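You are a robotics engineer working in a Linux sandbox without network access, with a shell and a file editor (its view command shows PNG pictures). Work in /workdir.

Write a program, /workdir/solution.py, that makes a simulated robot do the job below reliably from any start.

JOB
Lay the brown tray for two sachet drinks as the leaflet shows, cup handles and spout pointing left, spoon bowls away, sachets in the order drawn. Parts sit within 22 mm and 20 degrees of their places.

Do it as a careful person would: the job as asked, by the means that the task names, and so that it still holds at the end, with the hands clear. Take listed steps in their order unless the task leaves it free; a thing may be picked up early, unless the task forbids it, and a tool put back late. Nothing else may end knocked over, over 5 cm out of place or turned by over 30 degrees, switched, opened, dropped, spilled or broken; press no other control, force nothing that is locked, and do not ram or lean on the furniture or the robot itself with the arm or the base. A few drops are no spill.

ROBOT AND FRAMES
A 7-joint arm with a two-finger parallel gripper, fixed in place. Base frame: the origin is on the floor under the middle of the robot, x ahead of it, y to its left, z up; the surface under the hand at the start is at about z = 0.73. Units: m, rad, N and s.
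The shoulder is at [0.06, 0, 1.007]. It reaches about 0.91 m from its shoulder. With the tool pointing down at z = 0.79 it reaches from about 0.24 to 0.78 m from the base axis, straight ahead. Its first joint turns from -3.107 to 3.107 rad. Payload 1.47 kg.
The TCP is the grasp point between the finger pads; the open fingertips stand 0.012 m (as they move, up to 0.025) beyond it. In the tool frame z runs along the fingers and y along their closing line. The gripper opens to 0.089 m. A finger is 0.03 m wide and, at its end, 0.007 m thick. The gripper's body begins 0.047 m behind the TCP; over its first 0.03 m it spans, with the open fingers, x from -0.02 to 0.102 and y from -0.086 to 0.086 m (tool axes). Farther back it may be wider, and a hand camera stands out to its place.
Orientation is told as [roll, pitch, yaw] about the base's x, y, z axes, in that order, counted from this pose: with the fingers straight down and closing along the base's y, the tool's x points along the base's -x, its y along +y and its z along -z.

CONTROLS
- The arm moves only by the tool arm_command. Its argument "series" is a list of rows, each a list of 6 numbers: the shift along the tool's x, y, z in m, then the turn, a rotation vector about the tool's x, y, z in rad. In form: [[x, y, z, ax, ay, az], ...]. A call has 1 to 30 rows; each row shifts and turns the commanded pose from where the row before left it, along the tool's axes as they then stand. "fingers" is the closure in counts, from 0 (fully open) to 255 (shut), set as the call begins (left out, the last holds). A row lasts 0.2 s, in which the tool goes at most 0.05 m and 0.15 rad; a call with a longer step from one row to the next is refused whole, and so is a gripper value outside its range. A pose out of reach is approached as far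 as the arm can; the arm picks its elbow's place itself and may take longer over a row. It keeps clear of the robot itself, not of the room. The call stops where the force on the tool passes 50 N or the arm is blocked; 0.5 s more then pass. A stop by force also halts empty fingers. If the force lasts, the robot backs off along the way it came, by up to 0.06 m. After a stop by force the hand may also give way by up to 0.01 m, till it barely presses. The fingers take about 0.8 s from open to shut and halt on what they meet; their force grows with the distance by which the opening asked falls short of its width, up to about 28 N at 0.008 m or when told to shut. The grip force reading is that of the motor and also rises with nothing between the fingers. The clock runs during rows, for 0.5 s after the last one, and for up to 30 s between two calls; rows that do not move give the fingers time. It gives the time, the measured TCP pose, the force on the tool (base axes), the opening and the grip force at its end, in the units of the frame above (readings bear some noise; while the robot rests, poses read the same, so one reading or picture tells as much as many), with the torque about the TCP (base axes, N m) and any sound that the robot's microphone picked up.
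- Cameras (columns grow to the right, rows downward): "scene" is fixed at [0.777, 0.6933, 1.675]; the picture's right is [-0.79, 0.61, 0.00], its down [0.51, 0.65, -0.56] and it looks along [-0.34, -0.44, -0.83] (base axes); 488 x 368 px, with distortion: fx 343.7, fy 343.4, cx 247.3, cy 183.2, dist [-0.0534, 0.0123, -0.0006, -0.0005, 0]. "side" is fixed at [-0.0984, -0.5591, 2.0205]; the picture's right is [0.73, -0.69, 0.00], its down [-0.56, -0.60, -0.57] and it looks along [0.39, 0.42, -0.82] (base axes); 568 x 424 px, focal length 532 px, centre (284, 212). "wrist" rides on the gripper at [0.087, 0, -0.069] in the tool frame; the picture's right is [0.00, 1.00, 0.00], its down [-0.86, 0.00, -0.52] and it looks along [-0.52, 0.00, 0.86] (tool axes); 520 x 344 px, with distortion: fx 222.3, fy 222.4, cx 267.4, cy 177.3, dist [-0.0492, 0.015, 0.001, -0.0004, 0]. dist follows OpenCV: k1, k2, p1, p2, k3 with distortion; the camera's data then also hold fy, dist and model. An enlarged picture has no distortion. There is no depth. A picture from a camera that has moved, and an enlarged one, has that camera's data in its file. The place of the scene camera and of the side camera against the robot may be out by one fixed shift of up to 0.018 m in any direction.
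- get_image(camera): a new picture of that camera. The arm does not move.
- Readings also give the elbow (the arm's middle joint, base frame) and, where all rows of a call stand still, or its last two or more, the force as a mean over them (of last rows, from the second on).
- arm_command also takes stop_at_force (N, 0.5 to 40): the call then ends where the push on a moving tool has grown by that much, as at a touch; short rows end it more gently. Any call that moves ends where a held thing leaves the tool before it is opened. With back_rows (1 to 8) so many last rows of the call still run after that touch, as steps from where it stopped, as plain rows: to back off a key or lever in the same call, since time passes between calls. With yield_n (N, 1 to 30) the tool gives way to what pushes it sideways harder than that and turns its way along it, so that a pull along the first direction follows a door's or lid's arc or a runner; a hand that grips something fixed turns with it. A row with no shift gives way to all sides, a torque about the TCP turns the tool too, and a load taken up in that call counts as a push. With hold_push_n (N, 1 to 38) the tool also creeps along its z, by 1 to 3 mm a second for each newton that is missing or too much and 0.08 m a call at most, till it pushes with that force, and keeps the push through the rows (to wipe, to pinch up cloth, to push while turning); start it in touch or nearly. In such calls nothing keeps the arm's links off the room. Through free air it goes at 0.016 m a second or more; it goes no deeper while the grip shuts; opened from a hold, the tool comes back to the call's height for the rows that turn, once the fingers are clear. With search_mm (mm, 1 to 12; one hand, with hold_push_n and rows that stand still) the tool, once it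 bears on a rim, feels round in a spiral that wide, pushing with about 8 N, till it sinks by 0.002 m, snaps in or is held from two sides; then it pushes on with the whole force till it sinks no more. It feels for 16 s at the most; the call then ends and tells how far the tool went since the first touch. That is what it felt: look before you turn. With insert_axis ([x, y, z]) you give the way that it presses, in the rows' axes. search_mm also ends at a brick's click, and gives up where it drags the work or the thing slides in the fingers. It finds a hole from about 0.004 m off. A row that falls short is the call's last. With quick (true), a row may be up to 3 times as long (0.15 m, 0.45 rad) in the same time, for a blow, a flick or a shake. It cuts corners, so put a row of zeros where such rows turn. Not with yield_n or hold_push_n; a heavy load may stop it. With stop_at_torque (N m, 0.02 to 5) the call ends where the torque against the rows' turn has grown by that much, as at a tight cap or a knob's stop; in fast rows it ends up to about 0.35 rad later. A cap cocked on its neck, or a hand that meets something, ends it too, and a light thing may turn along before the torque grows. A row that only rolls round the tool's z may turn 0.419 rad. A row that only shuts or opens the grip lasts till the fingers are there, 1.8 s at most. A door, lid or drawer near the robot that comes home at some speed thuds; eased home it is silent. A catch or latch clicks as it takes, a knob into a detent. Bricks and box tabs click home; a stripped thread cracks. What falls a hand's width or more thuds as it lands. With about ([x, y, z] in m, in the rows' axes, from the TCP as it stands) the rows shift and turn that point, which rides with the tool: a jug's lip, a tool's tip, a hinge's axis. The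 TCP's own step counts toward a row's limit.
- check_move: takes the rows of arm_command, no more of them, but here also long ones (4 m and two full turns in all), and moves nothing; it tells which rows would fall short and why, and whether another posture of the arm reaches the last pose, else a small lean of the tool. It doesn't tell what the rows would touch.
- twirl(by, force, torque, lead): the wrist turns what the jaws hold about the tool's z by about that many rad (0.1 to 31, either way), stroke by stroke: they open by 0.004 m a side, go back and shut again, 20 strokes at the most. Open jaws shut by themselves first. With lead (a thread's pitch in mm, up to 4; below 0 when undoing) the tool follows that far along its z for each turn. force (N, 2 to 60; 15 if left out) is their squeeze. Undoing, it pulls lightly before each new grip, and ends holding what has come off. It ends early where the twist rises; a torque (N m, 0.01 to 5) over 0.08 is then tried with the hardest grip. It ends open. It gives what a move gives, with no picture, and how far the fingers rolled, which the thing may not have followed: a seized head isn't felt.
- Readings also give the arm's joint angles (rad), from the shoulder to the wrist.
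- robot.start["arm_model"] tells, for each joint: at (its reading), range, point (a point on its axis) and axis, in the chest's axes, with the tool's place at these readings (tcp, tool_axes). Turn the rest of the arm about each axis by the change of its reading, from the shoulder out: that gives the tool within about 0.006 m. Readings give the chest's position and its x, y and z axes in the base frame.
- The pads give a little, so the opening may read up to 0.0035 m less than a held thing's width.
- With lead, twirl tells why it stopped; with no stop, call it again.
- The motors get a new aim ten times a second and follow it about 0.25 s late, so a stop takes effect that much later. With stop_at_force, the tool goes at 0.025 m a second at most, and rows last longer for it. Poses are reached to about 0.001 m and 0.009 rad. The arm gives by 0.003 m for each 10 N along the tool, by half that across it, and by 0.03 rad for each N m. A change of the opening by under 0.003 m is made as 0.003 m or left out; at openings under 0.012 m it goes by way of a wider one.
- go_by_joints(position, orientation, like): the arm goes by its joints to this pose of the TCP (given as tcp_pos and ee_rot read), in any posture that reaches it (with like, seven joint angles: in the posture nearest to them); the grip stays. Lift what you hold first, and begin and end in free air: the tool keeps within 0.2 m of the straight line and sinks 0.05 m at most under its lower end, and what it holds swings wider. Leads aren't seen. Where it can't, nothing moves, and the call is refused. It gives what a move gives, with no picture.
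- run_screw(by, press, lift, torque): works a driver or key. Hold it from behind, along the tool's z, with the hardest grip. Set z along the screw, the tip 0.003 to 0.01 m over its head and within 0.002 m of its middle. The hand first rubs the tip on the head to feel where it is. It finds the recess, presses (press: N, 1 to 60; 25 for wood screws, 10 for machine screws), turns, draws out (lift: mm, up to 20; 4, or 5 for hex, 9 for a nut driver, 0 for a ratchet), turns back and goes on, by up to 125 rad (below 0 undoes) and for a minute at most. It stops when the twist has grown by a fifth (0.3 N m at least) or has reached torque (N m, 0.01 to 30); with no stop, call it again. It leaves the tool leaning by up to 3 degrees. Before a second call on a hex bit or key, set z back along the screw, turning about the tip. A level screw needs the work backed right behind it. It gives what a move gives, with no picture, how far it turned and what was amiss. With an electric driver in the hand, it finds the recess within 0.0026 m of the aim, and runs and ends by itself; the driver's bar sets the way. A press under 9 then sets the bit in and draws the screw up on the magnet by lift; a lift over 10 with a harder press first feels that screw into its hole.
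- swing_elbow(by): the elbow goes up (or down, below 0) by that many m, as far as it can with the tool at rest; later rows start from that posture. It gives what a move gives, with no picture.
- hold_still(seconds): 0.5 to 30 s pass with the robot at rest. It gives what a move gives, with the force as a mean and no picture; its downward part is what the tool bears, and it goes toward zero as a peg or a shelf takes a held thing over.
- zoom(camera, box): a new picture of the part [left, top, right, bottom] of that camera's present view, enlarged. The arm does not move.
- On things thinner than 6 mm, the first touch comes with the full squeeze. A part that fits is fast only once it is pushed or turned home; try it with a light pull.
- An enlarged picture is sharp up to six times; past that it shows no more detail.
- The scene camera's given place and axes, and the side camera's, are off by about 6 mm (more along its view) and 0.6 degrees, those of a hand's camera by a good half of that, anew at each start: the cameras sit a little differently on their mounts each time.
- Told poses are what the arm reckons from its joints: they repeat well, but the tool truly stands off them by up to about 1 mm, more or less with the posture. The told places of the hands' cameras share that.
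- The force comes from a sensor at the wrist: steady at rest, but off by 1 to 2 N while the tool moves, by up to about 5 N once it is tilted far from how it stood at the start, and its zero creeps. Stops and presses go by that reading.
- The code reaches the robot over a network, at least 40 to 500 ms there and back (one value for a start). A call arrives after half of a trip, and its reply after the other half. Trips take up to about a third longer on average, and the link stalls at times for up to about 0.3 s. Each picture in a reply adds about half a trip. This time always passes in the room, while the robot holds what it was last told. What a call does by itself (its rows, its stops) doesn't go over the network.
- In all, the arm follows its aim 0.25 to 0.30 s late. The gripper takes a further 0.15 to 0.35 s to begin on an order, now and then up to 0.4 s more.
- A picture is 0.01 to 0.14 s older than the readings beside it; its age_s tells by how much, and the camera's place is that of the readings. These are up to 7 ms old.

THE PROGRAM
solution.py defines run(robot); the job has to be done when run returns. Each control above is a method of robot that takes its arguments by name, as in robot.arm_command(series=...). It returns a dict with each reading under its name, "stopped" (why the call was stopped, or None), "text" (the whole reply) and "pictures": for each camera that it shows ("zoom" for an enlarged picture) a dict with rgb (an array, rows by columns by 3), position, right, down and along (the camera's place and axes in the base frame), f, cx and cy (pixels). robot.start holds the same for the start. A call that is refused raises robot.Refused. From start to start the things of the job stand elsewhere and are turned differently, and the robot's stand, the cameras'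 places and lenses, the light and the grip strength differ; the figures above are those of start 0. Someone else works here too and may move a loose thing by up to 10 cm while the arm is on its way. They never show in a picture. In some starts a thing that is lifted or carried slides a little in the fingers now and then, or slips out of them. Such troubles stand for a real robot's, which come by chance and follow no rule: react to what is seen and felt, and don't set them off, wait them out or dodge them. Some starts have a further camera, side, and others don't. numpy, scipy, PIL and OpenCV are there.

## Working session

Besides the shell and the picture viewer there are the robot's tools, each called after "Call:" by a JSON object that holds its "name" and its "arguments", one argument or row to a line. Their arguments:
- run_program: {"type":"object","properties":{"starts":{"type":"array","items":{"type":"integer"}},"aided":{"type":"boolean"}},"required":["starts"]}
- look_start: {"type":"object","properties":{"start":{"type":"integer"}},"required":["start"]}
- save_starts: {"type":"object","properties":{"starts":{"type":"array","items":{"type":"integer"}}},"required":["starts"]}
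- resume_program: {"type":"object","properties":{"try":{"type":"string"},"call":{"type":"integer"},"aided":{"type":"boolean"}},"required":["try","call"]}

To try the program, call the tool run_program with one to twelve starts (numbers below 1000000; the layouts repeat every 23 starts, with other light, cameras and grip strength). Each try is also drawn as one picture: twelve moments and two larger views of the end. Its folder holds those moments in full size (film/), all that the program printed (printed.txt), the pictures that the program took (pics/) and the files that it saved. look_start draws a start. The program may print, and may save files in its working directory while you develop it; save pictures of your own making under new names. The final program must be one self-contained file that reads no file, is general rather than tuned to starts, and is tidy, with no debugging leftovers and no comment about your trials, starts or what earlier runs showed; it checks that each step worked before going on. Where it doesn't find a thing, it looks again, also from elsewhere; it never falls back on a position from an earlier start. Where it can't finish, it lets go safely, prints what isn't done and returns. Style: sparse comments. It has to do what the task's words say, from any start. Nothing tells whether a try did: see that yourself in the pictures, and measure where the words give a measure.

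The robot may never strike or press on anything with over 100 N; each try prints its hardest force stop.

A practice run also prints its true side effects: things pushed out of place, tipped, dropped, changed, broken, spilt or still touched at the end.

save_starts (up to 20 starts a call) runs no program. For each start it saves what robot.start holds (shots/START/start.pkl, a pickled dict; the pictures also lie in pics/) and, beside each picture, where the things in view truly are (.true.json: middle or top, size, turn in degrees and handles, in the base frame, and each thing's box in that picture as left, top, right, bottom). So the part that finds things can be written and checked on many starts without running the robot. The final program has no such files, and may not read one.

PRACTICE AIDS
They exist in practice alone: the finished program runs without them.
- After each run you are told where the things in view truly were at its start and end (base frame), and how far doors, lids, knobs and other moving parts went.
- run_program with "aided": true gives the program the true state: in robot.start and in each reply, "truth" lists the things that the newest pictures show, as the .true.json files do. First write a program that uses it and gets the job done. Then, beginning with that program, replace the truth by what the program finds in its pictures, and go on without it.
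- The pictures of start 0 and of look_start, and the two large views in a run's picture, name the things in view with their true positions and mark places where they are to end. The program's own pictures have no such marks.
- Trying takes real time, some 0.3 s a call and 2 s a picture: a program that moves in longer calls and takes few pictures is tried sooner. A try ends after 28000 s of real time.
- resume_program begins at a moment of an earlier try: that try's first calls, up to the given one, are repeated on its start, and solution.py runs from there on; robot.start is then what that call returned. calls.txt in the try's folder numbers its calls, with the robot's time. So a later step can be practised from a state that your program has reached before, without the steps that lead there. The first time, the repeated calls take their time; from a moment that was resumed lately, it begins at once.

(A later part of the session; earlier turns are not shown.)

Call:
{"name": "run_program", "arguments": {
  "starts": [600,601,602,603,604,605,606,607,608,609,610,611]
}}

```text
start 600: the program ran to its end; ended at 1031 s after 573 calls; force stops 0; side effects: none; picture: runs/038_start600/film.png
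truly, at the start (base frame, m): serving tray middle [0.42, 0.09, 0.74], turned -90.0 degrees; saucer middle [0.301, 0.438, 0.739], turned -87.0 degrees; cup middle [0.507, 0.396, 0.76], turned 2.0 degrees; spoon middle [0.455, 0.515, 0.809], turned -156.0 degrees; saucer middle [0.281, -0.259, 0.739], turned -90.0 degrees; cup middle [0.466, -0.239, 0.76], turned 20.0 degrees; spoon middle [0.457, 0.536, 0.809], turned 142.0 degrees; sachet rack middle [0.441, -0.396, 0.746], turned 147.0 degrees; orange sachet middle [0.646, -0.225, 0.775], turned -90.0 degrees; lemon sachet middle [0.582, -0.225, 0.775], turned -90.0 degrees; berry sachet middle [0.614, -0.225, 0.775], turned -90.0 degrees; hot water pot middle [0.646, 0.482, 0.776], turned -88.0 degrees; pot lid middle [0.401, 0.649, 0.743], turned 45.0 degrees; sugar bowl middle [0.559, -0.397, 0.757], turned -178.0 degrees; sugar lid middle [0.301, -0.396, 0.743], turned -174.0 degrees; leaflet middle [0.716, 0.08, 0.863], turned -99.0 degrees
truly, at the end (base frame, m): serving tray middle [0.413, 0.09, 0.74], turned -91.0 degrees; saucer middle [0.352, 0.223, 0.744], turned 152.0 degrees; cup middle [0.355, 0.239, 0.77], turned 88.0 degrees; spoon middle [0.368, -0.089, 0.742], turned 1.0 degrees; saucer middle [0.353, 0.012, 0.744], turned -66.0 degrees; cup middle [0.356, 0.022, 0.77], turned 88.0 degrees; spoon middle [0.366, 0.123, 0.742], turned 0.0 degrees; sachet rack middle [0.493, 0.234, 0.751], turned 180.0 degrees; orange sachet middle [0.495, 0.264, 0.78], turned 0.0 degrees; lemon sachet middle [0.494, 0.232, 0.78], turned 0.0 degrees; berry sachet middle [0.493, 0.203, 0.78], turned 0.0 degrees; hot water pot middle [0.499, 0.039, 0.781], turned -91.0 degrees; pot lid middle [0.5, 0.043,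 0.834], turned -74.0 degrees; sugar bowl middle [0.504, -0.084, 0.762], turned -148.0 degrees; sugar lid middle [0.504, -0.083, 0.797], turned -130.0 degrees; leaflet middle [0.716, 0.08, 0.863], turned -99.0 degrees
right saucer: it slipped in the fingers
right saucer: the fingers met something
pot lid: it slipped in the fingers
The tray is laid.
t 1030 calls 573 pics 194 cpu 73 real 548

start 601: the program ran to its end; ended at 1068 s after 521 calls; force stops 0; side effects: none; picture: runs/038_start601/film.png
truly, at the start (base frame, m): serving tray middle [0.47, -0.01, 0.74], turned -90.0 degrees; saucer middle [0.352, 0.325, 0.739], turned -97.0 degrees; cup middle [0.529, 0.294, 0.76], turned -25.0 degrees; spoon middle [0.537, 0.426, 0.809], turned -178.0 degrees; saucer middle [0.342, -0.399, 0.739], turned 107.0 degrees; cup middle [0.529, -0.314, 0.76], turned 25.0 degrees; spoon middle [0.547, 0.445, 0.809], turned 120.0 degrees; sachet rack middle [0.817, -0.325, 0.746], turned 76.0 degrees; orange sachet middle [0.696, -0.325, 0.775], turned -90.0 degrees; lemon sachet middle [0.632, -0.325, 0.775], turned -90.0 degrees; berry sachet middle [0.664, -0.325, 0.775], turned -90.0 degrees; hot water pot middle [0.756, 0.365, 0.776], turned -30.0 degrees; pot lid middle [0.327, 0.491, 0.744], turned -109.0 degrees; sugar bowl middle [0.556, -0.504, 0.757], turned -61.0 degrees; sugar lid middle [0.426, -0.567, 0.743], turned 137.0 degrees
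truly, at the end (base frame, m): serving tray middle [0.47, -0.01, 0.74], turned -90.0 degrees; saucer middle [0.405, 0.129, 0.744], turned 157.0 degrees; cup middle [0.407, 0.146, 0.77], turned 90.0 degrees; spoon middle [0.425, -0.181, 0.742], turned -2.0 degrees; saucer middle [0.41, -0.077, 0.744], turned -164.0 degrees; cup middle [0.412, -0.068, 0.77], turned 91.0 degrees; spoon middle [0.425, 0.027, 0.742], turned 1.0 degrees; sachet rack middle [0.55, 0.139, 0.751], turned 180.0 degrees; orange sachet middle [0.55, 0.169, 0.78], turned 0.0 degrees; lemon sachet middle [0.55, 0.14, 0.78], turned 0.0 degrees; berry sachet middle [0.55, 0.105, 0.78], turned 0.0 degrees; hot water pot middle [0.558, -0.055, 0.781], turned -89.0 degrees; pot lid middle [0.556, -0.052, 0.834], turned -168.0 degrees; sugar bowl middle [0.565, -0.178, 0.762], turned -30.0 degrees; sugar lid middle [0.564, -0.177, 0.797], turned -178.0 degrees; spoon pot middle [0.555, 0.431, 0.78], turned -110.0 degrees
truly, parts that move: light switch rocker turns from -7 (shut) to 7 (open) degrees: 7 at the start, 7 to 7 on the way, 7 at the end
The tray is laid.
t 1067 calls 521 pics 182 cpu 66 real 522

start 602: the program ran to its end; ended at 927 s after 541 calls; force stops 0; side effects: none; picture: runs/038_start602/film.png
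truly, at the start (base frame, m): serving tray middle [0.455, -0.069, 0.74], turned -88.0 degrees; saucer middle [0.303, 0.314, 0.739], turned -101.0 degrees; cup middle [0.476, 0.242, 0.76], turned -18.0 degrees; spoon middle [0.48, 0.369, 0.809], turned -158.0 degrees; saucer middle [0.291, -0.44, 0.739], turned -101.0 degrees; cup middle [0.451, -0.395, 0.76], turned 77.0 degrees; spoon middle [0.482, 0.39, 0.809], turned 139.0 degrees; sachet rack middle [0.56, -0.532, 0.746], turned -171.0 degrees; orange sachet middle [0.646, -0.375, 0.775], turned -90.0 degrees; lemon sachet middle [0.582, -0.375, 0.775], turned -90.0 degrees; berry sachet middle [0.614, -0.375, 0.775], turned -90.0 degrees; hot water pot middle [0.65, 0.363, 0.776], turned 150.0 degrees; pot lid middle [0.284, 0.511, 0.743], turned 62.0 degrees; sugar bowl middle [0.665, -0.505, 0.757], turned -66.0 degrees; sugar lid middle [0.308, -0.593, 0.743], turned -54.0 degrees; spoon pot middle [0.495, 0.379, 0.78], turned -93.0 degrees
truly, at the end (base frame, m): serving tray middle [0.455, -0.069, 0.74], turned -88.0 degrees; saucer middle [0.388, 0.067, 0.744], turned 139.0 degrees; cup middle [0.391, 0.082, 0.77], turned 93.0 degrees; spoon middle [0.418, -0.246, 0.742], turned 3.0 degrees; saucer middle [0.395, -0.143, 0.744], turned 7.0 degrees; cup middle [0.392, -0.133, 0.77], turned 92.0 degrees; spoon middle [0.408, -0.035, 0.742], turned 2.0 degrees; sachet rack middle [0.523, 0.081, 0.751], turned -177.0 degrees; orange sachet middle [0.522, 0.111, 0.78], turned 3.0 degrees; lemon sachet middle [0.524, 0.079, 0.78], turned 3.0 degrees; berry sachet middle [0.525, 0.048, 0.78], turned 4.0 degrees; hot water pot middle [0.546, -0.111, 0.781], turned -87.0 degrees; pot lid middle [0.546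, -0.107, 0.834], turned -10.0 degrees; sugar bowl middle [0.557, -0.234, 0.762], turned -63.0 degrees; sugar lid middle [0.556, -0.235, 0.797], turned -21.0 degrees; spoon pot middle [0.495, 0.38, 0.78], turned -91.0 degrees
left saucer: the fingers met something
The tray is laid.
t 926 calls 541 pics 188 cpu 61 real 507

start 603: the program ran to its end; ended at 901 s after 527 calls; force stops 0; side effects: none; picture: runs/038_start603/film.png
truly, at the start (base frame, m): serving tray middle [0.47, -0.06, 0.74], turned -90.0 degrees; saucer middle [0.346, 0.3, 0.739], turned -95.0 degrees; cup middle [0.548, 0.249, 0.76], turned -20.0 degrees; spoon middle [0.507, 0.392, 0.809], turned -161.0 degrees; saucer middle [0.353, -0.399, 0.739], turned -96.0 degrees; cup middle [0.532, -0.372, 0.76], turned 29.0 degrees; spoon middle [0.511, 0.413, 0.809], turned 137.0 degrees; sachet rack middle [0.46, -0.547, 0.746], turned -104.0 degrees; orange sachet middle [0.696, -0.375, 0.775], turned -90.0 degrees; lemon sachet middle [0.632, -0.375, 0.775], turned -90.0 degrees; berry sachet middle [0.664, -0.375, 0.775], turned -90.0 degrees; hot water pot middle [0.714, 0.255, 0.776], turned -7.0 degrees; pot lid middle [0.642, 0.436, 0.744], turned -63.0 degrees; sugar bowl middle [0.741, -0.486, 0.757], turned -54.0 degrees; sugar lid middle [0.323, -0.573, 0.743], turned -18.0 degrees; leaflet middle [0.763, -0.11, 0.863], turned -93.0 degrees
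truly, at the end (base frame, m): serving tray middle [0.47, -0.06, 0.74], turned -90.0 degrees; saucer middle [0.406, 0.079, 0.744], turned -170.0 degrees; cup middle [0.409, 0.095, 0.77], turned 89.0 degrees; spoon middle [0.428, -0.234, 0.742], turned 1.0 degrees; saucer middle [0.41, -0.126, 0.744], turned -5.0 degrees; cup middle [0.409, -0.116, 0.77], turned 91.0 degrees; spoon middle [0.424, -0.022, 0.742], turned 0.0 degrees; sachet rack middle [0.554, 0.09, 0.751], turned 0.0 degrees; orange sachet middle [0.555, 0.12, 0.78], turned 0.0 degrees; lemon sachet middle [0.554, 0.091, 0.78], turned 0.0 degrees; berry sachet middle [0.554, 0.056, 0.78], turned 0.0 degrees; hot water pot middle [0.558, -0.105, 0.781], turned -89.0 degrees; pot lid middle [0.557, -0.1, 0.834], turned -107.0 degrees; sugar bowl middle [0.566, -0.229, 0.762], turned -69.0 degrees; sugar lid middle [0.567, -0.229, 0.797], turned 11.0 degrees; spoon pot middle [0.523, 0.401, 0.78], turned -95.0 degrees
truly, parts that move: light switch rocker turns from -7 (shut) to 7 (open) degrees: 7 at the start, 7 to 7 on the way, 7 at the end
The tray is laid.
t 900 calls 527 pics 182 cpu 64 real 494

start 604: the program ran to its end; ended at 866 s after 537 calls; force stops 0; side effects: none; picture: runs/038_start604/film.png
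truly, at the start (base frame, m): serving tray middle [0.42, 0.09, 0.74], turned -90.0 degrees; saucer middle [0.311, 0.425, 0.739], turned -95.0 degrees; cup middle [0.479, 0.395, 0.76], turned -25.0 degrees; spoon middle [0.489, 0.516, 0.809], turned -157.0 degrees; saucer middle [0.304, -0.235, 0.739], turned -99.0 degrees; cup middle [0.479, -0.214, 0.76], turned 25.0 degrees; spoon middle [0.492, 0.537, 0.809], turned 140.0 degrees; sachet rack middle [0.456, -0.369, 0.746], turned 14.0 degrees; orange sachet middle [0.646, -0.225, 0.775], turned -90.0 degrees; lemon sachet middle [0.582, -0.225, 0.775], turned -90.0 degrees; berry sachet middle [0.614, -0.225, 0.775], turned -90.0 degrees; hot water pot middle [0.696, 0.487, 0.776], turned -141.0 degrees; pot lid middle [0.309, 0.569, 0.744], turned -130.0 degrees; sugar bowl middle [0.688, -0.329, 0.757], turned 142.0 degrees; sugar lid middle [0.293, -0.415, 0.743], turned 128.0 degrees; spoon pot middle [0.505, 0.526, 0.78], turned -92.0 degrees
truly, at the end (base frame, m): serving tray middle [0.42, 0.09, 0.74], turned -90.0 degrees; saucer middle [0.356, 0.231, 0.744], turned 101.0 degrees; cup middle [0.358, 0.245, 0.77], turned 91.0 degrees; spoon middle [0.379, -0.086, 0.742], turned 0.0 degrees; saucer middle [0.361, 0.015, 0.744], turned -53.0 degrees; cup middle [0.363, 0.025, 0.77], turned 91.0 degrees; spoon middle [0.374, 0.127, 0.742], turned -1.0 degrees; sachet rack middle [0.501, 0.236, 0.751], turned -179.0 degrees; orange sachet middle [0.501, 0.269, 0.78], turned 0.0 degrees; lemon sachet middle [0.502, 0.237, 0.78], turned 1.0 degrees; berry sachet middle [0.502, 0.205, 0.78], turned 1.0 degrees; hot water pot middle [0.509, 0.041, 0.781], turned -89.0 degrees; pot lid middle [0.507,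 0.045, 0.834], turned 170.0 degrees; sugar bowl middle [0.515, -0.081, 0.762], turned 160.0 degrees; sugar lid middle [0.514, -0.079, 0.797], turned 132.0 degrees; leaflet middle [0.707, 0.124, 0.863], turned -84.0 degrees
truly, parts that move: light switch rocker turns from -7 (shut) to 7 (open) degrees: 7 at the start, 7 to 7 on the way, 7 at the end
sugar lid: it slipped in the fingers
The tray is laid.
t 866 calls 537 pics 186 cpu 66 real 504

start 605: the program ran to its end; ended at 984 s after 540 calls; force stops 0; side effects: none; picture: runs/038_start605/film.png
truly, at the start (base frame, m): serving tray middle [0.42, 0.04, 0.74], turned -90.0 degrees; saucer middle [0.289, 0.36, 0.739], turned -91.0 degrees; cup middle [0.471, 0.347, 0.76], turned -12.0 degrees; spoon middle [0.476, 0.512, 0.809], turned -144.0 degrees; saucer middle [0.277, -0.313, 0.739], turned -111.0 degrees; cup middle [0.479, -0.264, 0.76], turned 25.0 degrees; spoon middle [0.473, 0.532, 0.809], turned 154.0 degrees; sachet rack middle [0.45, -0.39, 0.746], turned 0.0 degrees; orange sachet middle [0.646, -0.275, 0.775], turned -90.0 degrees; lemon sachet middle [0.582, -0.275, 0.775], turned -90.0 degrees; berry sachet middle [0.614, -0.275, 0.775], turned -90.0 degrees; hot water pot middle [0.659, 0.353, 0.776], turned -70.0 degrees; pot lid middle [0.337, 0.547, 0.743], turned -88.0 degrees; sugar bowl middle [0.565, -0.452, 0.757], turned -150.0 degrees; sugar lid middle [0.438, -0.493, 0.743], turned -41.0 degrees; leaflet middle [0.712, -0.006, 0.863], turned -87.0 degrees
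truly, at the end (base frame, m): serving tray middle [0.42, 0.04, 0.74], turned -90.0 degrees; saucer middle [0.36, 0.178, 0.744], turned 164.0 degrees; cup middle [0.364, 0.193, 0.77], turned 88.0 degrees; spoon middle [0.38, -0.134, 0.742], turned -1.0 degrees; saucer middle [0.36, -0.032, 0.744], turned -66.0 degrees; cup middle [0.362, -0.022, 0.77], turned 90.0 degrees; spoon middle [0.375, 0.074, 0.742], turned 0.0 degrees; sachet rack middle [0.501, 0.186, 0.751], turned 0.0 degrees; orange sachet middle [0.501, 0.216, 0.78], turned 0.0 degrees; lemon sachet middle [0.501, 0.186, 0.78], turned 0.0 degrees; berry sachet middle [0.501, 0.152, 0.78], turned 0.0 degrees; hot water pot middle [0.508, -0.009, 0.781], turned -90.0 degrees; pot lid middle [0.507, -0.005, 0.834], turned -147.0 degrees; sugar bowl middle [0.517, -0.13, 0.762], turned -119.0 degrees; sugar lid middle [0.517, -0.129, 0.797], turned -11.0 degrees; spoon pot middle [0.486, 0.53, 0.78], turned -71.0 degrees
truly, parts that move: light switch rocker turns from -7 (shut) to 7 (open) degrees: 7 at the start, 7 to 7 on the way, 7 at the end
pot: the fingers met something
The tray is laid.
t 983 calls 540 pics 188 cpu 60 real 513

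start 606: the program ran to its end; ended at 852 s after 523 calls; force stops 0; side effects: none; picture: runs/038_start606/film.png
truly, at the start (base frame, m): serving tray middle [0.47, -0.01, 0.74], turned -90.0 degrees; saucer middle [0.315, 0.378, 0.739], turned -114.0 degrees; cup middle [0.521, 0.298, 0.76], turned -27.0 degrees; spoon middle [0.584, 0.434, 0.809], turned -149.0 degrees; saucer middle [0.35, -0.35, 0.739], turned -84.0 degrees; cup middle [0.529, -0.314, 0.76], turned 25.0 degrees; spoon middle [0.583, 0.455, 0.809], turned 148.0 degrees; sachet rack middle [0.533, -0.475, 0.746], turned -6.0 degrees; orange sachet middle [0.696, -0.325, 0.775], turned -90.0 degrees; lemon sachet middle [0.632, -0.325, 0.775], turned -90.0 degrees; berry sachet middle [0.664, -0.325, 0.775], turned -90.0 degrees; hot water pot middle [0.723, 0.38, 0.776], turned -80.0 degrees; pot lid middle [0.365, 0.547, 0.743], turned -134.0 degrees; sugar bowl middle [0.747, -0.455, 0.757], turned -35.0 degrees; sugar lid middle [0.438, -0.559, 0.743], turned 19.0 degrees
truly, at the end (base frame, m): serving tray middle [0.47, -0.01, 0.74], turned -90.0 degrees; saucer middle [0.407, 0.127, 0.744], turned 141.0 degrees; cup middle [0.412, 0.142, 0.77], turned 89.0 degrees; spoon middle [0.431, -0.184, 0.742], turned 0.0 degrees; saucer middle [0.409, -0.079, 0.744], turned -10.0 degrees; cup middle [0.411, -0.07, 0.77], turned 89.0 degrees; spoon middle [0.426, 0.026, 0.742], turned 0.0 degrees; sachet rack middle [0.552, 0.136, 0.751], turned -1.0 degrees; orange sachet middle [0.552, 0.166, 0.78], turned -1.0 degrees; lemon sachet middle [0.552, 0.138, 0.78], turned -1.0 degrees; berry sachet middle [0.551, 0.102, 0.78], turned 0.0 degrees; hot water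 pot middle [0.56, -0.058, 0.781], turned -89.0 degrees; pot lid middle [0.56, -0.055, 0.834], turned 166.0 degrees; sugar bowl middle [0.566, -0.18, 0.762], turned -49.0 degrees; sugar lid middle [0.565, -0.18, 0.797], turned 64.0 degrees; spoon pot middle [0.597, 0.446, 0.78], turned -84.0 degrees
The tray is laid.
t 852 calls 523 pics 182 cpu 63 real 497

start 607: the program ran to its end; ended at 830 s after 523 calls; force stops 0; side effects: none; picture: runs/038_start607/film.png
truly, at the start (base frame, m): serving tray middle [0.42, 0.04, 0.74], turned -90.0 degrees; saucer middle [0.302, 0.377, 0.739], turned -104.0 degrees; cup middle [0.494, 0.356, 0.76], turned -3.0 degrees; spoon middle [0.493, 0.505, 0.809], turned -154.0 degrees; saucer middle [0.301, -0.301, 0.739], turned -98.0 degrees; cup middle [0.479, -0.264, 0.76], turned 25.0 degrees; spoon middle [0.493, 0.525, 0.809], turned 144.0 degrees; sachet rack middle [0.496, -0.431, 0.746], turned -93.0 degrees; orange sachet middle [0.646, -0.275, 0.775], turned -90.0 degrees; lemon sachet middle [0.582, -0.275, 0.775], turned -90.0 degrees; berry sachet middle [0.614, -0.275, 0.775], turned -90.0 degrees; hot water pot middle [0.649, 0.325, 0.776], turned -115.0 degrees; pot lid middle [0.295, 0.564, 0.743], turned 169.0 degrees; sugar bowl middle [0.607, -0.411, 0.757], turned -150.0 degrees; sugar lid middle [0.319, -0.467, 0.743], turned 119.0 degrees; spoon pot middle [0.507, 0.515, 0.78], turned -88.0 degrees
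truly, at the end (base frame, m): serving tray middle [0.42, 0.04, 0.74], turned -90.0 degrees; saucer middle [0.36, 0.175, 0.744], turned 151.0 degrees; cup middle [0.364, 0.19, 0.77], turned 90.0 degrees; spoon middle [0.379, -0.136, 0.742], turned 0.0 degrees; saucer middle [0.359, -0.031, 0.744], turned -53.0 degrees; cup middle [0.361, -0.023, 0.77], turned 89.0 degrees; spoon middle [0.377, 0.075, 0.742], turned 0.0 degrees; sachet rack middle [0.499, 0.182, 0.751], turned 0.0 degrees; orange sachet middle [0.499, 0.213, 0.78], turned -1.0 degrees; lemon sachet middle [0.499, 0.184, 0.78], turned 0.0 degrees; berry sachet middle [0.5, 0.149, 0.78], turned 1.0 degrees; hot water pot middle [0.511, -0.009, 0.781], turned -90.0 degrees; pot lid middle [0.512, -0.005, 0.834], turned 108.0 degrees; sugar bowl middle [0.516, -0.132, 0.762], turned -135.0 degrees; sugar lid middle [0.515, -0.131, 0.797], turned 165.0 degrees; spoon pot middle [0.507, 0.515, 0.78], turned -88.0 degrees
truly, parts that move: light switch rocker turns from -7 (shut) to 7 (open) degrees: 7 at the start, 7 to 7 on the way, 7 at the end
The tray is laid.
t 830 calls 523 pics 182 cpu 61 real 500

start 608: the program ran to its end; ended at 808 s after 530 calls; force stops 0; side effects: none; picture: runs/038_start608/film.png
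truly, at the start (base frame, m): serving tray middle [0.42, -0.01, 0.74], turned -90.0 degrees; saucer middle [0.355, 0.307, 0.739], turned -92.0 degrees; cup middle [0.518, 0.31, 0.76], turned 5.0 degrees; spoon middle [0.462, 0.46, 0.809], turned -150.0 degrees; saucer middle [0.294, -0.358, 0.739], turned -89.0 degrees; cup middle [0.479, -0.314, 0.76], turned 25.0 degrees; spoon middle [0.461, 0.48, 0.809], turned 147.0 degrees; sachet rack middle [0.444, -0.475, 0.746], turned 8.0 degrees; orange sachet middle [0.646, -0.325, 0.775], turned -90.0 degrees; lemon sachet middle [0.582, -0.325, 0.775], turned -90.0 degrees; berry sachet middle [0.614, -0.325, 0.775], turned -90.0 degrees; hot water pot middle [0.699, 0.327, 0.776], turned 34.0 degrees; pot lid middle [0.281, 0.503, 0.743], turned 77.0 degrees; sugar bowl middle [0.558, -0.522, 0.757], turned -164.0 degrees; sugar lid middle [0.617, -0.431, 0.743], turned -78.0 degrees; leaflet middle [0.71, 0.003, 0.863], turned -98.0 degrees
truly, at the end (base frame, m): serving tray middle [0.42, -0.01, 0.74], turned -90.0 degrees; saucer middle [0.357, 0.123, 0.744], turned 149.0 degrees; cup middle [0.361, 0.136, 0.77], turned 91.0 degrees; spoon middle [0.376, -0.188, 0.742], turned 1.0 degrees; saucer middle [0.357, -0.083, 0.744], turned 2.0 degrees; cup middle [0.356, -0.075, 0.77], turned 91.0 degrees; spoon middle [0.372, 0.024, 0.742], turned -1.0 degrees; sachet rack middle [0.494, 0.135, 0.751], turned -179.0 degrees; orange sachet middle [0.493, 0.165, 0.78], turned 1.0 degrees; lemon sachet middle [0.493, 0.133, 0.78], turned 1.0 degrees; berry sachet middle [0.494, 0.102, 0.78], turned 2.0 degrees; hot water pot middle [0.507, -0.06, 0.781], turned -90.0 degrees; pot lid middle [0.506, -0.056, 0.834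], turned 3.0 degrees; sugar bowl middle [0.515, -0.182, 0.762], turned -148.0 degrees; sugar lid middle [0.516, -0.181, 0.797], turned -63.0 degrees; spoon pot middle [0.475, 0.473, 0.78], turned -81.0 degrees
truly, parts that move: light switch rocker turns from -7 (shut) to 7 (open) degrees: 7 at the start, 7 to 7 on the way, 7 at the end
The tray is laid.
t 808 calls 530 pics 182 cpu 61 real 480

start 609: the program ran to its end; ended at 845 s after 540 calls; force stops 0; side effects: none; picture: runs/038_start609/film.png
truly, at the start (base frame, m): serving tray middle [0.47, -0.06, 0.74], turned -90.0 degrees; saucer middle [0.338, 0.295, 0.739], turned -86.0 degrees; cup middle [0.571, 0.282, 0.76], turned -2.0 degrees; spoon middle [0.529, 0.402, 0.809], turned -177.0 degrees; saucer middle [0.339, -0.412, 0.739], turned -5.0 degrees; cup middle [0.488, -0.374, 0.76], turned 96.0 degrees; spoon middle [0.538, 0.42, 0.809], turned 120.0 degrees; sachet rack middle [0.491, -0.548, 0.746], turned 117.0 degrees; orange sachet middle [0.696, -0.375, 0.775], turned -90.0 degrees; lemon sachet middle [0.632, -0.375, 0.775], turned -90.0 degrees; berry sachet middle [0.664, -0.375, 0.775], turned -90.0 degrees; hot water pot middle [0.704, 0.315, 0.776], turned -75.0 degrees; pot lid middle [0.386, 0.493, 0.743], turned -88.0 degrees; sugar bowl middle [0.676, -0.51, 0.757], turned 6.0 degrees; sugar lid middle [0.326, -0.561, 0.743], turned 56.0 degrees; spoon pot middle [0.546, 0.406, 0.78], turned -111.0 degrees
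truly, at the end (base frame, m): serving tray middle [0.47, -0.06, 0.74], turned -90.0 degrees; saucer middle [0.405, 0.079, 0.744], turned 154.0 degrees; cup middle [0.408, 0.093, 0.77], turned 90.0 degrees; spoon middle [0.425, -0.233, 0.742], turned -1.0 degrees; saucer middle [0.407, -0.129, 0.744], turned 101.0 degrees; cup middle [0.403, -0.119, 0.77], turned 92.0 degrees; spoon middle [0.425, -0.023, 0.742], turned 0.0 degrees; sachet rack middle [0.546, 0.087, 0.751], turned -179.0 degrees; orange sachet middle [0.546, 0.117, 0.78], turned 1.0 degrees; lemon sachet middle [0.547, 0.088, 0.78], turned 1.0 degrees; berry sachet middle [0.546, 0.056, 0.78], turned 2.0 degrees; hot water pot middle [0.557, -0.107, 0.781], turned -88.0 degrees; pot lid middle [0.557, -0.102, 0.834], turned -163.0 degrees; sugar bowl middle [0.565, -0.23, 0.762], turned 50.0 degrees; sugar lid middle [0.564, -0.23, 0.797], turned 93.0 degrees; spoon pot middle [0.546, 0.407, 0.78], turned -110.0 degrees
sugar bowl: it has been moved
The tray is laid.
t 845 calls 540 pics 189 cpu 69 real 500

start 610: the program ran to its end; ended at 807 s after 525 calls; force stops 0; side effects: none; picture: runs/038_start610/film.png
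truly, at the start (base frame, m): serving tray middle [0.47, -0.01, 0.74], turned -90.0 degrees; saucer middle [0.356, 0.341, 0.739], turned -83.0 degrees; cup middle [0.526, 0.299, 0.76], turned -14.0 degrees; spoon middle [0.505, 0.415, 0.809], turned -156.0 degrees; saucer middle [0.35, -0.339, 0.739], turned -82.0 degrees; cup middle [0.529, -0.314, 0.76], turned 25.0 degrees; spoon middle [0.507, 0.436, 0.809], turned 142.0 degrees; sachet rack middle [0.373, -0.501, 0.746], turned -44.0 degrees; orange sachet middle [0.696, -0.325, 0.775], turned -90.0 degrees; lemon sachet middle [0.632, -0.325, 0.775], turned -90.0 degrees; berry sachet middle [0.664, -0.325, 0.775], turned -90.0 degrees; hot water pot middle [0.795, 0.33, 0.776], turned -28.0 degrees; pot lid middle [0.378, 0.596, 0.743], turned -37.0 degrees; sugar bowl middle [0.613, -0.483, 0.757], turned 165.0 degrees; sugar lid middle [0.511, -0.527, 0.743], turned 3.0 degrees; leaflet middle [0.78, 0.006, 0.863], turned -83.0 degrees
truly, at the end (base frame, m): serving tray middle [0.47, -0.01, 0.74], turned -90.0 degrees; saucer middle [0.407, 0.128, 0.744], turned 155.0 degrees; cup middle [0.41, 0.144, 0.77], turned 89.0 degrees; spoon middle [0.426, -0.184, 0.742], turned -3.0 degrees; saucer middle [0.411, -0.082, 0.744], turned 8.0 degrees; cup middle [0.411, -0.072, 0.77], turned 91.0 degrees; spoon middle [0.425, 0.024, 0.742], turned 0.0 degrees; sachet rack middle [0.547, 0.135, 0.751], turned 0.0 degrees; orange sachet middle [0.547, 0.166, 0.78], turned 0.0 degrees; lemon sachet middle [0.548, 0.133, 0.78], turned 0.0 degrees; berry sachet middle [0.547, 0.102, 0.78], turned 1.0 degrees; hot water pot middle [0.558, -0.058, 0.781], turned -89.0 degrees; pot lid middle [0.557, -0.055,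 0.834], turned -98.0 degrees; sugar bowl middle [0.565, -0.182, 0.762], turned 179.0 degrees; sugar lid middle [0.564, -0.182, 0.797], turned 33.0 degrees; spoon pot middle [0.52, 0.425, 0.78], turned -90.0 degrees
The tray is laid.
t 807 calls 525 pics 182 cpu 63 real 483

start 611: the program ran to its end; ended at 922 s after 563 calls; force stops 0; side effects: none; picture: runs/038_start611/film.png
truly, at the start (base frame, m): serving tray middle [0.47, 0.04, 0.74], turned -90.0 degrees; saucer middle [0.362, 0.377, 0.739], turned -84.0 degrees; cup middle [0.544, 0.387, 0.76], turned 6.0 degrees; spoon middle [0.533, 0.507, 0.809], turned -171.0 degrees; saucer middle [0.357, -0.298, 0.739], turned -96.0 degrees; cup middle [0.529, -0.264, 0.76], turned 25.0 degrees; spoon middle [0.54, 0.526, 0.809], turned 127.0 degrees; sachet rack middle [0.562, -0.483, 0.746], turned -37.0 degrees; orange sachet middle [0.696, -0.275, 0.775], turned -90.0 degrees; lemon sachet middle [0.632, -0.275, 0.775], turned -90.0 degrees; berry sachet middle [0.664, -0.275, 0.775], turned -90.0 degrees; hot water pot middle [0.695, 0.386, 0.776], turned -102.0 degrees; pot lid middle [0.377, 0.529, 0.744], turned -36.0 degrees; sugar bowl middle [0.673, -0.432, 0.757], turned 63.0 degrees; sugar lid middle [0.333, -0.467, 0.743], turned 73.0 degrees
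truly, at the end (base frame, m): serving tray middle [0.47, 0.04, 0.74], turned -90.0 degrees; saucer middle [0.408, 0.176, 0.744], turned 171.0 degrees; cup middle [0.41, 0.192, 0.77], turned 88.0 degrees; spoon middle [0.43, -0.134, 0.742], turned -1.0 degrees; saucer middle [0.411, -0.032, 0.744], turned -50.0 degrees; cup middle [0.413, -0.022, 0.77], turned 91.0 degrees; spoon middle [0.425, 0.075, 0.742], turned 1.0 degrees; sachet rack middle [0.553, 0.184, 0.751], turned 1.0 degrees; orange sachet middle [0.553, 0.215, 0.78], turned 1.0 degrees; lemon sachet middle [0.553, 0.183, 0.78], turned 1.0 degrees; berry sachet middle [0.553, 0.151, 0.78], turned 1.0 degrees; hot water pot middle [0.559, -0.009, 0.781], turned -90.0 degrees; pot lid middle [0.559, -0.005, 0.834], turned -95.0 degrees; sugar bowl middle [0.567, -0.13, 0.762], turned 79.0 degrees; sugar lid middle [0.568, -0.13, 0.797], turned 118.0 degrees; spoon pot middle [0.549, 0.513, 0.78], turned -107.0 degrees
truly, parts that move: light switch rocker turns from -7 (shut) to 7 (open) degrees: 7 at the start, 7 to 7 on the way, 7 at the end
   end left spoon [0.3 4.7 0.2] yaw 15 tilt 9 False
rack: it has been moved
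The tray is laid.
t 922 calls 563 pics 195 cpu 64 real 522
```

```bash
cd /workdir && ls runs/038_start602 && grep -n -A12 "LAY rack" runs/038_start602/log.txt | cut -c1-170; grep -h "end rack" runs/038_*/log.txt; grep -h "fit.* rack" runs/038_start602/log.txt | cut -c1-140
```

```text
calls.txt
film
film.png
log.txt
pics
printed.txt
shots.pkl
solution.py
80: 511 #291 LAY rack
81- 516 #295   fit[106] tray 0.60 at [455.9 -70.1 730. ] moved [ 0.4 -2.8  0. ] yaw 2 tilt 0  cpu 0.2
82- 521 #299   fit[108] rack 0.72 at [ 559.1 -533.3  730. ] moved [0. 0. 0.] yaw 9 tilt 0  cpu 0.6
83- 521 #299    plan[7] tilt 12 open 89 cost 0.2 skew 0.0 h 0.85 cpu 0.3
84- 534 #304    shut 73.9
85- 553 #310    set [-0.2 -0.2  0.1] w 73.9
86- 560 #316   fit[111] rack 0.78 at [533.8  79.  735. ] moved [-1.  -0.4  0. ] yaw 3 tilt 0  cpu 0.6
87- 560 #316    end rack [-1.  -0.4  0. ] yaw 0 tilt 0 True
88- 560 #316 LAY left cup
89- 566 #320   fit[113] saucer 0.93 at [387.6  66.2 735. ] moved [-0.2  0.   0. ] yaw 0 tilt 0  cpu 0.1
90- 570 #324   fit[115] cup 0.76 at [462.6 245.  730. ] moved [ 0.1 -0.   0. ] yaw -18 tilt 0  cpu 0.3
91- 570 #324    plan[8] tilt 0 open 32 cost 0.0 skew 0.0 h 0.84 cpu 0.1
92- 582 #329    shut 8.4
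 612 #331    end rack [-0.5  0.8  0. ] yaw 0 tilt 0 True
 619 #296    end rack [-0.6  0.4  0. ] yaw -0 tilt 0 True
 560 #316    end rack [-1.  -0.4  0. ] yaw 0 tilt 0 True
 534 #300    end rack [0.2 0.8 0. ] yaw -0 tilt 0 True
 492 #296    end rack [0.8 1.5 0. ] yaw -0 tilt 0 True
 582 #314    end rack [ 0.3 -0.4  0. ] yaw 0 tilt 0 True
 504 #298    end rack [-0.1  1.   0. ] yaw -0 tilt 0 True
 489 #297    end rack [ 0.1 -1.5  0. ] yaw 0 tilt 0 True
 484 #304    end rack [-0.8  0.1  0. ] yaw 0 tilt 0 True
 515 #315    end rack [-1.3  1.8  0. ] yaw 0 tilt 0 True
 477 #300    end rack [-0.1  0.9  0. ] yaw 0 tilt 0 True
 577 #338    end rack [-0.6 -0.6  0. ] yaw 0 tilt 0 True
 111 #64   fit[31] rack 0.72 at [ 559.  -533.4  730. ] moved [1.2 5.5 0. ] yaw 9 tilt 0  cpu 0.7
 521 #299   fit[108] rack 0.72 at [ 559.1 -533.3  730. ] moved [0. 0. 0.] yaw 9 tilt 0  cpu 0.6
 560 #316   fit[111] rack 0.78 at [533.8  79.  735. ] moved [-1.  -0.4  0. ] yaw 3 tilt 0  cpu 0.6
 727 #416   fit[141] rack 0.79 at [533.8  79.7 735. ] moved [0.  0.6 0. ] yaw 3 tilt 0  cpu 0.7
 772 #439   fit[147] rack 0.72 at [530.6  79.9 735. ] moved [-3.2  0.2  0. ] yaw 5 tilt 0  cpu 0.6
 816 #462   fit[153] rack 0.53 at [525.8  79.4 735. ] moved [-4.9 -0.4  0. ] yaw 4 tilt 0  cpu 0.6
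 893 #513   fit[173] rack 0.37 at [522.5  80.1 735. ] moved [-3.3  0.7  0. ] yaw 3 tilt 0  cpu 0.6
```

View /workdir/runs/038_start602/film.png

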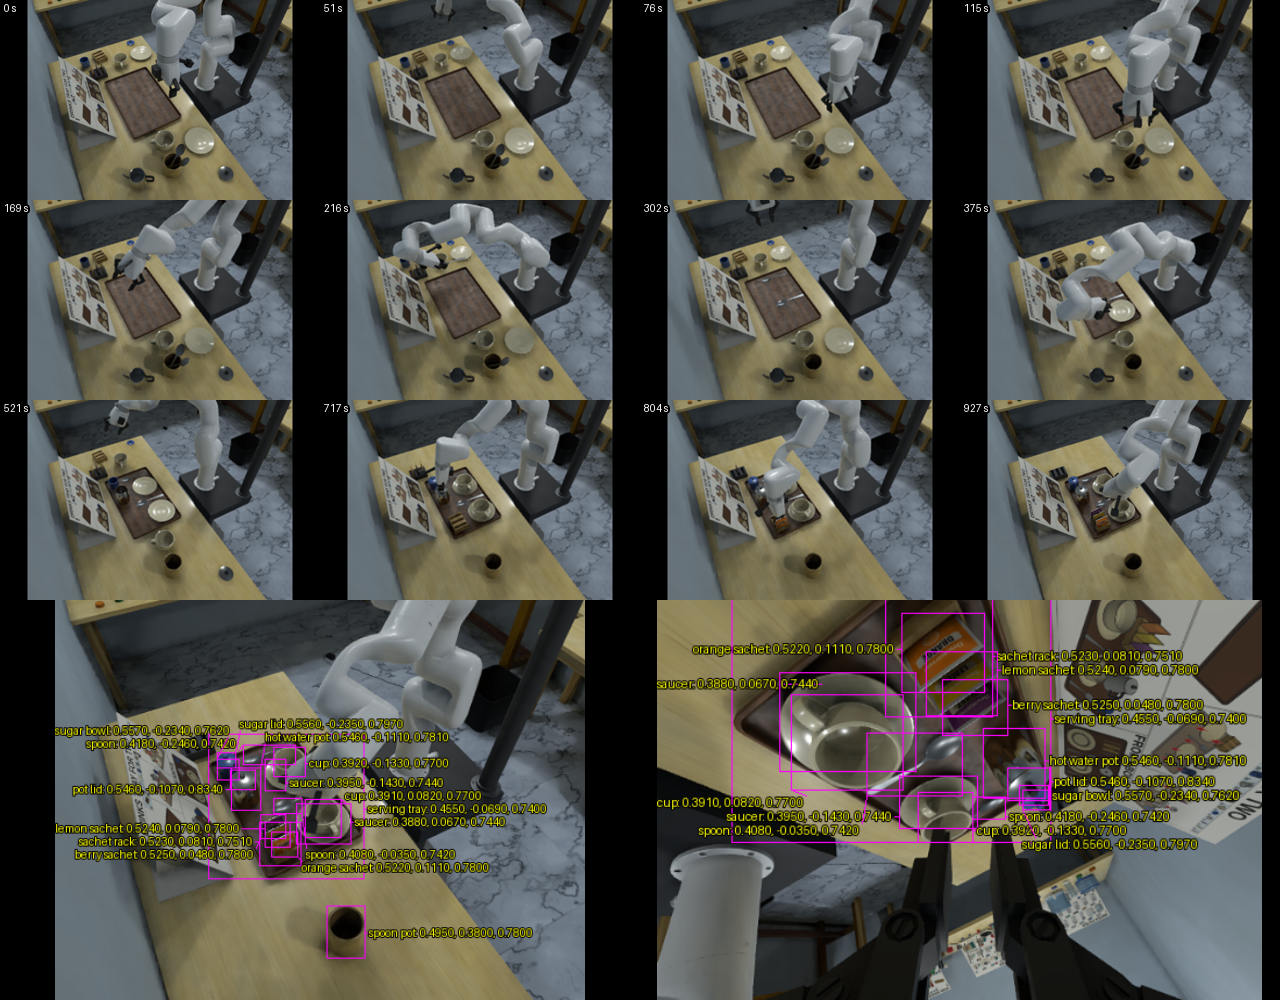

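```bash
cd /workdir && for s in 600 602 604 605 609 611; do echo "== $s"; grep -B3 -A4 -E "slipped|met something|been moved|False" runs/038_start$s/log.txt | grep -v "tray 0" | cut -c1-130; done
```

```text
== 600
 362 #204   fit[81] saucer 0.82 at [ 279.5 -258.2  730. ] moved [ 0.  -0.2  0. ] yaw 0 tilt 0  cpu 0.1
 362 #204    plan[3] tilt 50 open 16 cost 0.0 skew 0.0 h 0.84 cpu 0.5
 376 #210    shut 7.7
 394 #218 right saucer: it slipped in the fingers
 394 #218 LAY right saucer
 404 #226   fit[86] saucer 0.78 at [308.4 -33.9 741.8] moved [-8.5  2.6 11.8] yaw -55 tilt 8  cpu 2.9
 404 #226    plan[4] tilt 57 open 16 cost 0.0 skew 0.0 h 0.84 cpu 0.6
 419 #230       stopped stopped in row 12: the force on the tool changed by as much as was asked; the commanded po w 15.2
 422 #231 right saucer: the fingers met something
 422 #231 LAY right saucer
 432 #239   fit[90] saucer 0.91 at [308.4 -34.  741.8] moved [ 0. -0.  0.] yaw -55 tilt 8  cpu 2.9
 432 #239    plan[5] tilt 50 open 16 cost 0.0 skew 0.0 h 0.85 cpu 0.6
--
 746 #411    plan[12] tilt 12 open 36 cost 0.2 skew 0.0 h 0.90 cpu 0.4
 758 #416    shut 14.7
 760 #417       stopped stopped in row 5: the held thing left the tool; the commanded pose is now the measured one w 0.0
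 764 #419 pot lid: it slipped in the fingers
 764 #419 LAY pot lid
 768 #423   fit[141] pot 0.60 at [498.3  43.3 735. ] moved [0.1 0.1 0. ] yaw 89 tilt 0  cpu 0.2
 775 #427   fit[143] pot lid 0.64 at [396.8 648.3 730. ] moved [-2.6 -0.6  0. ] yaw 0 tilt 0  cpu 2.7
 775 #427    plan[13] tilt 12 open 36 cost 0.2 skew 0.0 h 0.90 cpu 0.4
== 602
 307 #177   fit[74] saucer 0.74 at [302.3 313.9 730. ] moved [ 0.4 -0.1  0. ] yaw 0 tilt 0  cpu 0.1
 307 #177    plan[2] tilt 50 open 16 cost 0.0 skew 0.0 h 0.88 cpu 0.6
 320 #181       stopped stopped in row 11: the force on the tool changed by as much as was asked; the commanded po w 16.0
 322 #182 left saucer: the fingers met something
 322 #182 LAY left saucer
 332 #190   fit[78] saucer 0.40 at [281.3 392.9 730. ] moved [-21.  79.   0.] yaw 0 tilt 0  cpu 0.1
 336 #194   fit[80] saucer 0.88 at [281.3 393.7 730. ] moved [0.  0.8 0. ] yaw 0 tilt 0  cpu 0.1
== 604
 580 #352    plan[9] tilt 0 open 36 cost 0.0 skew 0.0 h 0.86 cpu 0.4
 591 #357    shut 14.9
 593 #358       stopped stopped in row 7: the held thing left the tool; the commanded pose is now the measured one w 0.0
 596 #360 sugar lid: it slipped in the fingers
 596 #360 LAY sugar lid
 599 #364   fit[126] sugar bowl 0.43 at [515.  -79.3 735. ] moved [-0.3 -0.5  0. ] yaw 0 tilt 0  cpu 0.2
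 604 #368   fit[128] sugar lid 0.69 at [ 296.6 -413.4  730. ] moved [3.1 1.  0. ] yaw 0 tilt 0  cpu 2.8
 604 #368    plan[10] tilt 0 open 36 cost 0.0 skew 0.0 h 0.86 cpu 0.4
== 605
 477 #257   fit[95] pot 0.61 at [657.5 358.4 730. ] moved [-0.1  0.   0. ] yaw 110 tilt 0  cpu 0.2
 477 #257    plan[5] tilt 0 open 89 cost 0.0 skew 0.0 h 0.86 cpu 0.2
 484 #260       stopped stopped in row 11: the force on the tool changed by as much as was asked; the commanded po w 88.9
 486 #261 pot: the fingers met something
 486 #261 LAY pot
 496 #269   fit[99] pot 0.58 at [622.  404.4 730. ] moved [-35.6  46.    0. ] yaw 107 tilt 0  cpu 0.3
 501 #273   fit[101] pot 0.57 at [621.8 404.7 730. ] moved [-0.2  0.2  0. ] yaw 107 tilt 0  cpu 0.3
== 609
 377 #232   fit[88] sugar bowl 0.49 at [ 675.8 -509.9  730. ] moved [ 0.2 -0.2  0. ] yaw 0 tilt 0  cpu 0.2
 377 #232    plan[4] tilt 22 open 76 cost 0.4 skew 0.0 h 0.83 cpu 0.4
 390 #237 sugar bowl: it has been moved
 390 #237 LAY sugar bowl
 400 #245   fit[93] sugar bowl 0.39 at [ 611.1 -454.9  730. ] moved [-64.7  55.    0. ] yaw 0 tilt 0  cpu 0.1
 403 #249   fit[95] sugar bowl 0.47 at [ 611.  -454.6  730. ] moved [-0.1  0.3  0. ] yaw 0 tilt 0  cpu 0.1
== 611
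 249 #155    shut 38.4
 277 #162    set [-0.7 -0.3  0.1] w 38.0
 283 #168   fit[70] spoon 0.67 at [484.5  80.1 745.2] moved [0.3 4.7 0.2] yaw 15 tilt 9  cpu 0.2
 283 #168    end left spoon [0.3 4.7 0.2] yaw 15 tilt 9 False
 283 #168 LAY left spoon
 292 #176   fit[74] spoon 0.69 at [484.4  80.1 746.2] moved [-0.1  0.   1. ] yaw 15 tilt 10  cpu 0.1
 292 #176    plan[2] tilt 47 open 50 cost 0.0 skew 0 h 0.84 cpu 0.1
--
 507 #304   fit[108] rack 0.74 at [ 561.7 -481.2  730. ] moved [-0.2  0.   0. ] yaw 143 tilt 0  cpu 0.6
 507 #304    plan[7] tilt 0 open 89 cost 0.0 skew 0.0 h 0.81 cpu 0.1
 522 #309 rack: it has been moved
 522 #309 LAY rack
 533 #317   fit[113] rack 0.65 at [ 622.1 -442.7  730. ] moved [60.4 38.6  0. ] yaw 141 tilt 0  cpu 0.7
 538 #321   fit[115] rack 0.75 at [ 622.4 -443.5  730. ] moved [ 0.2 -0.8  0. ] yaw 141 tilt 0  cpu 0.6
```

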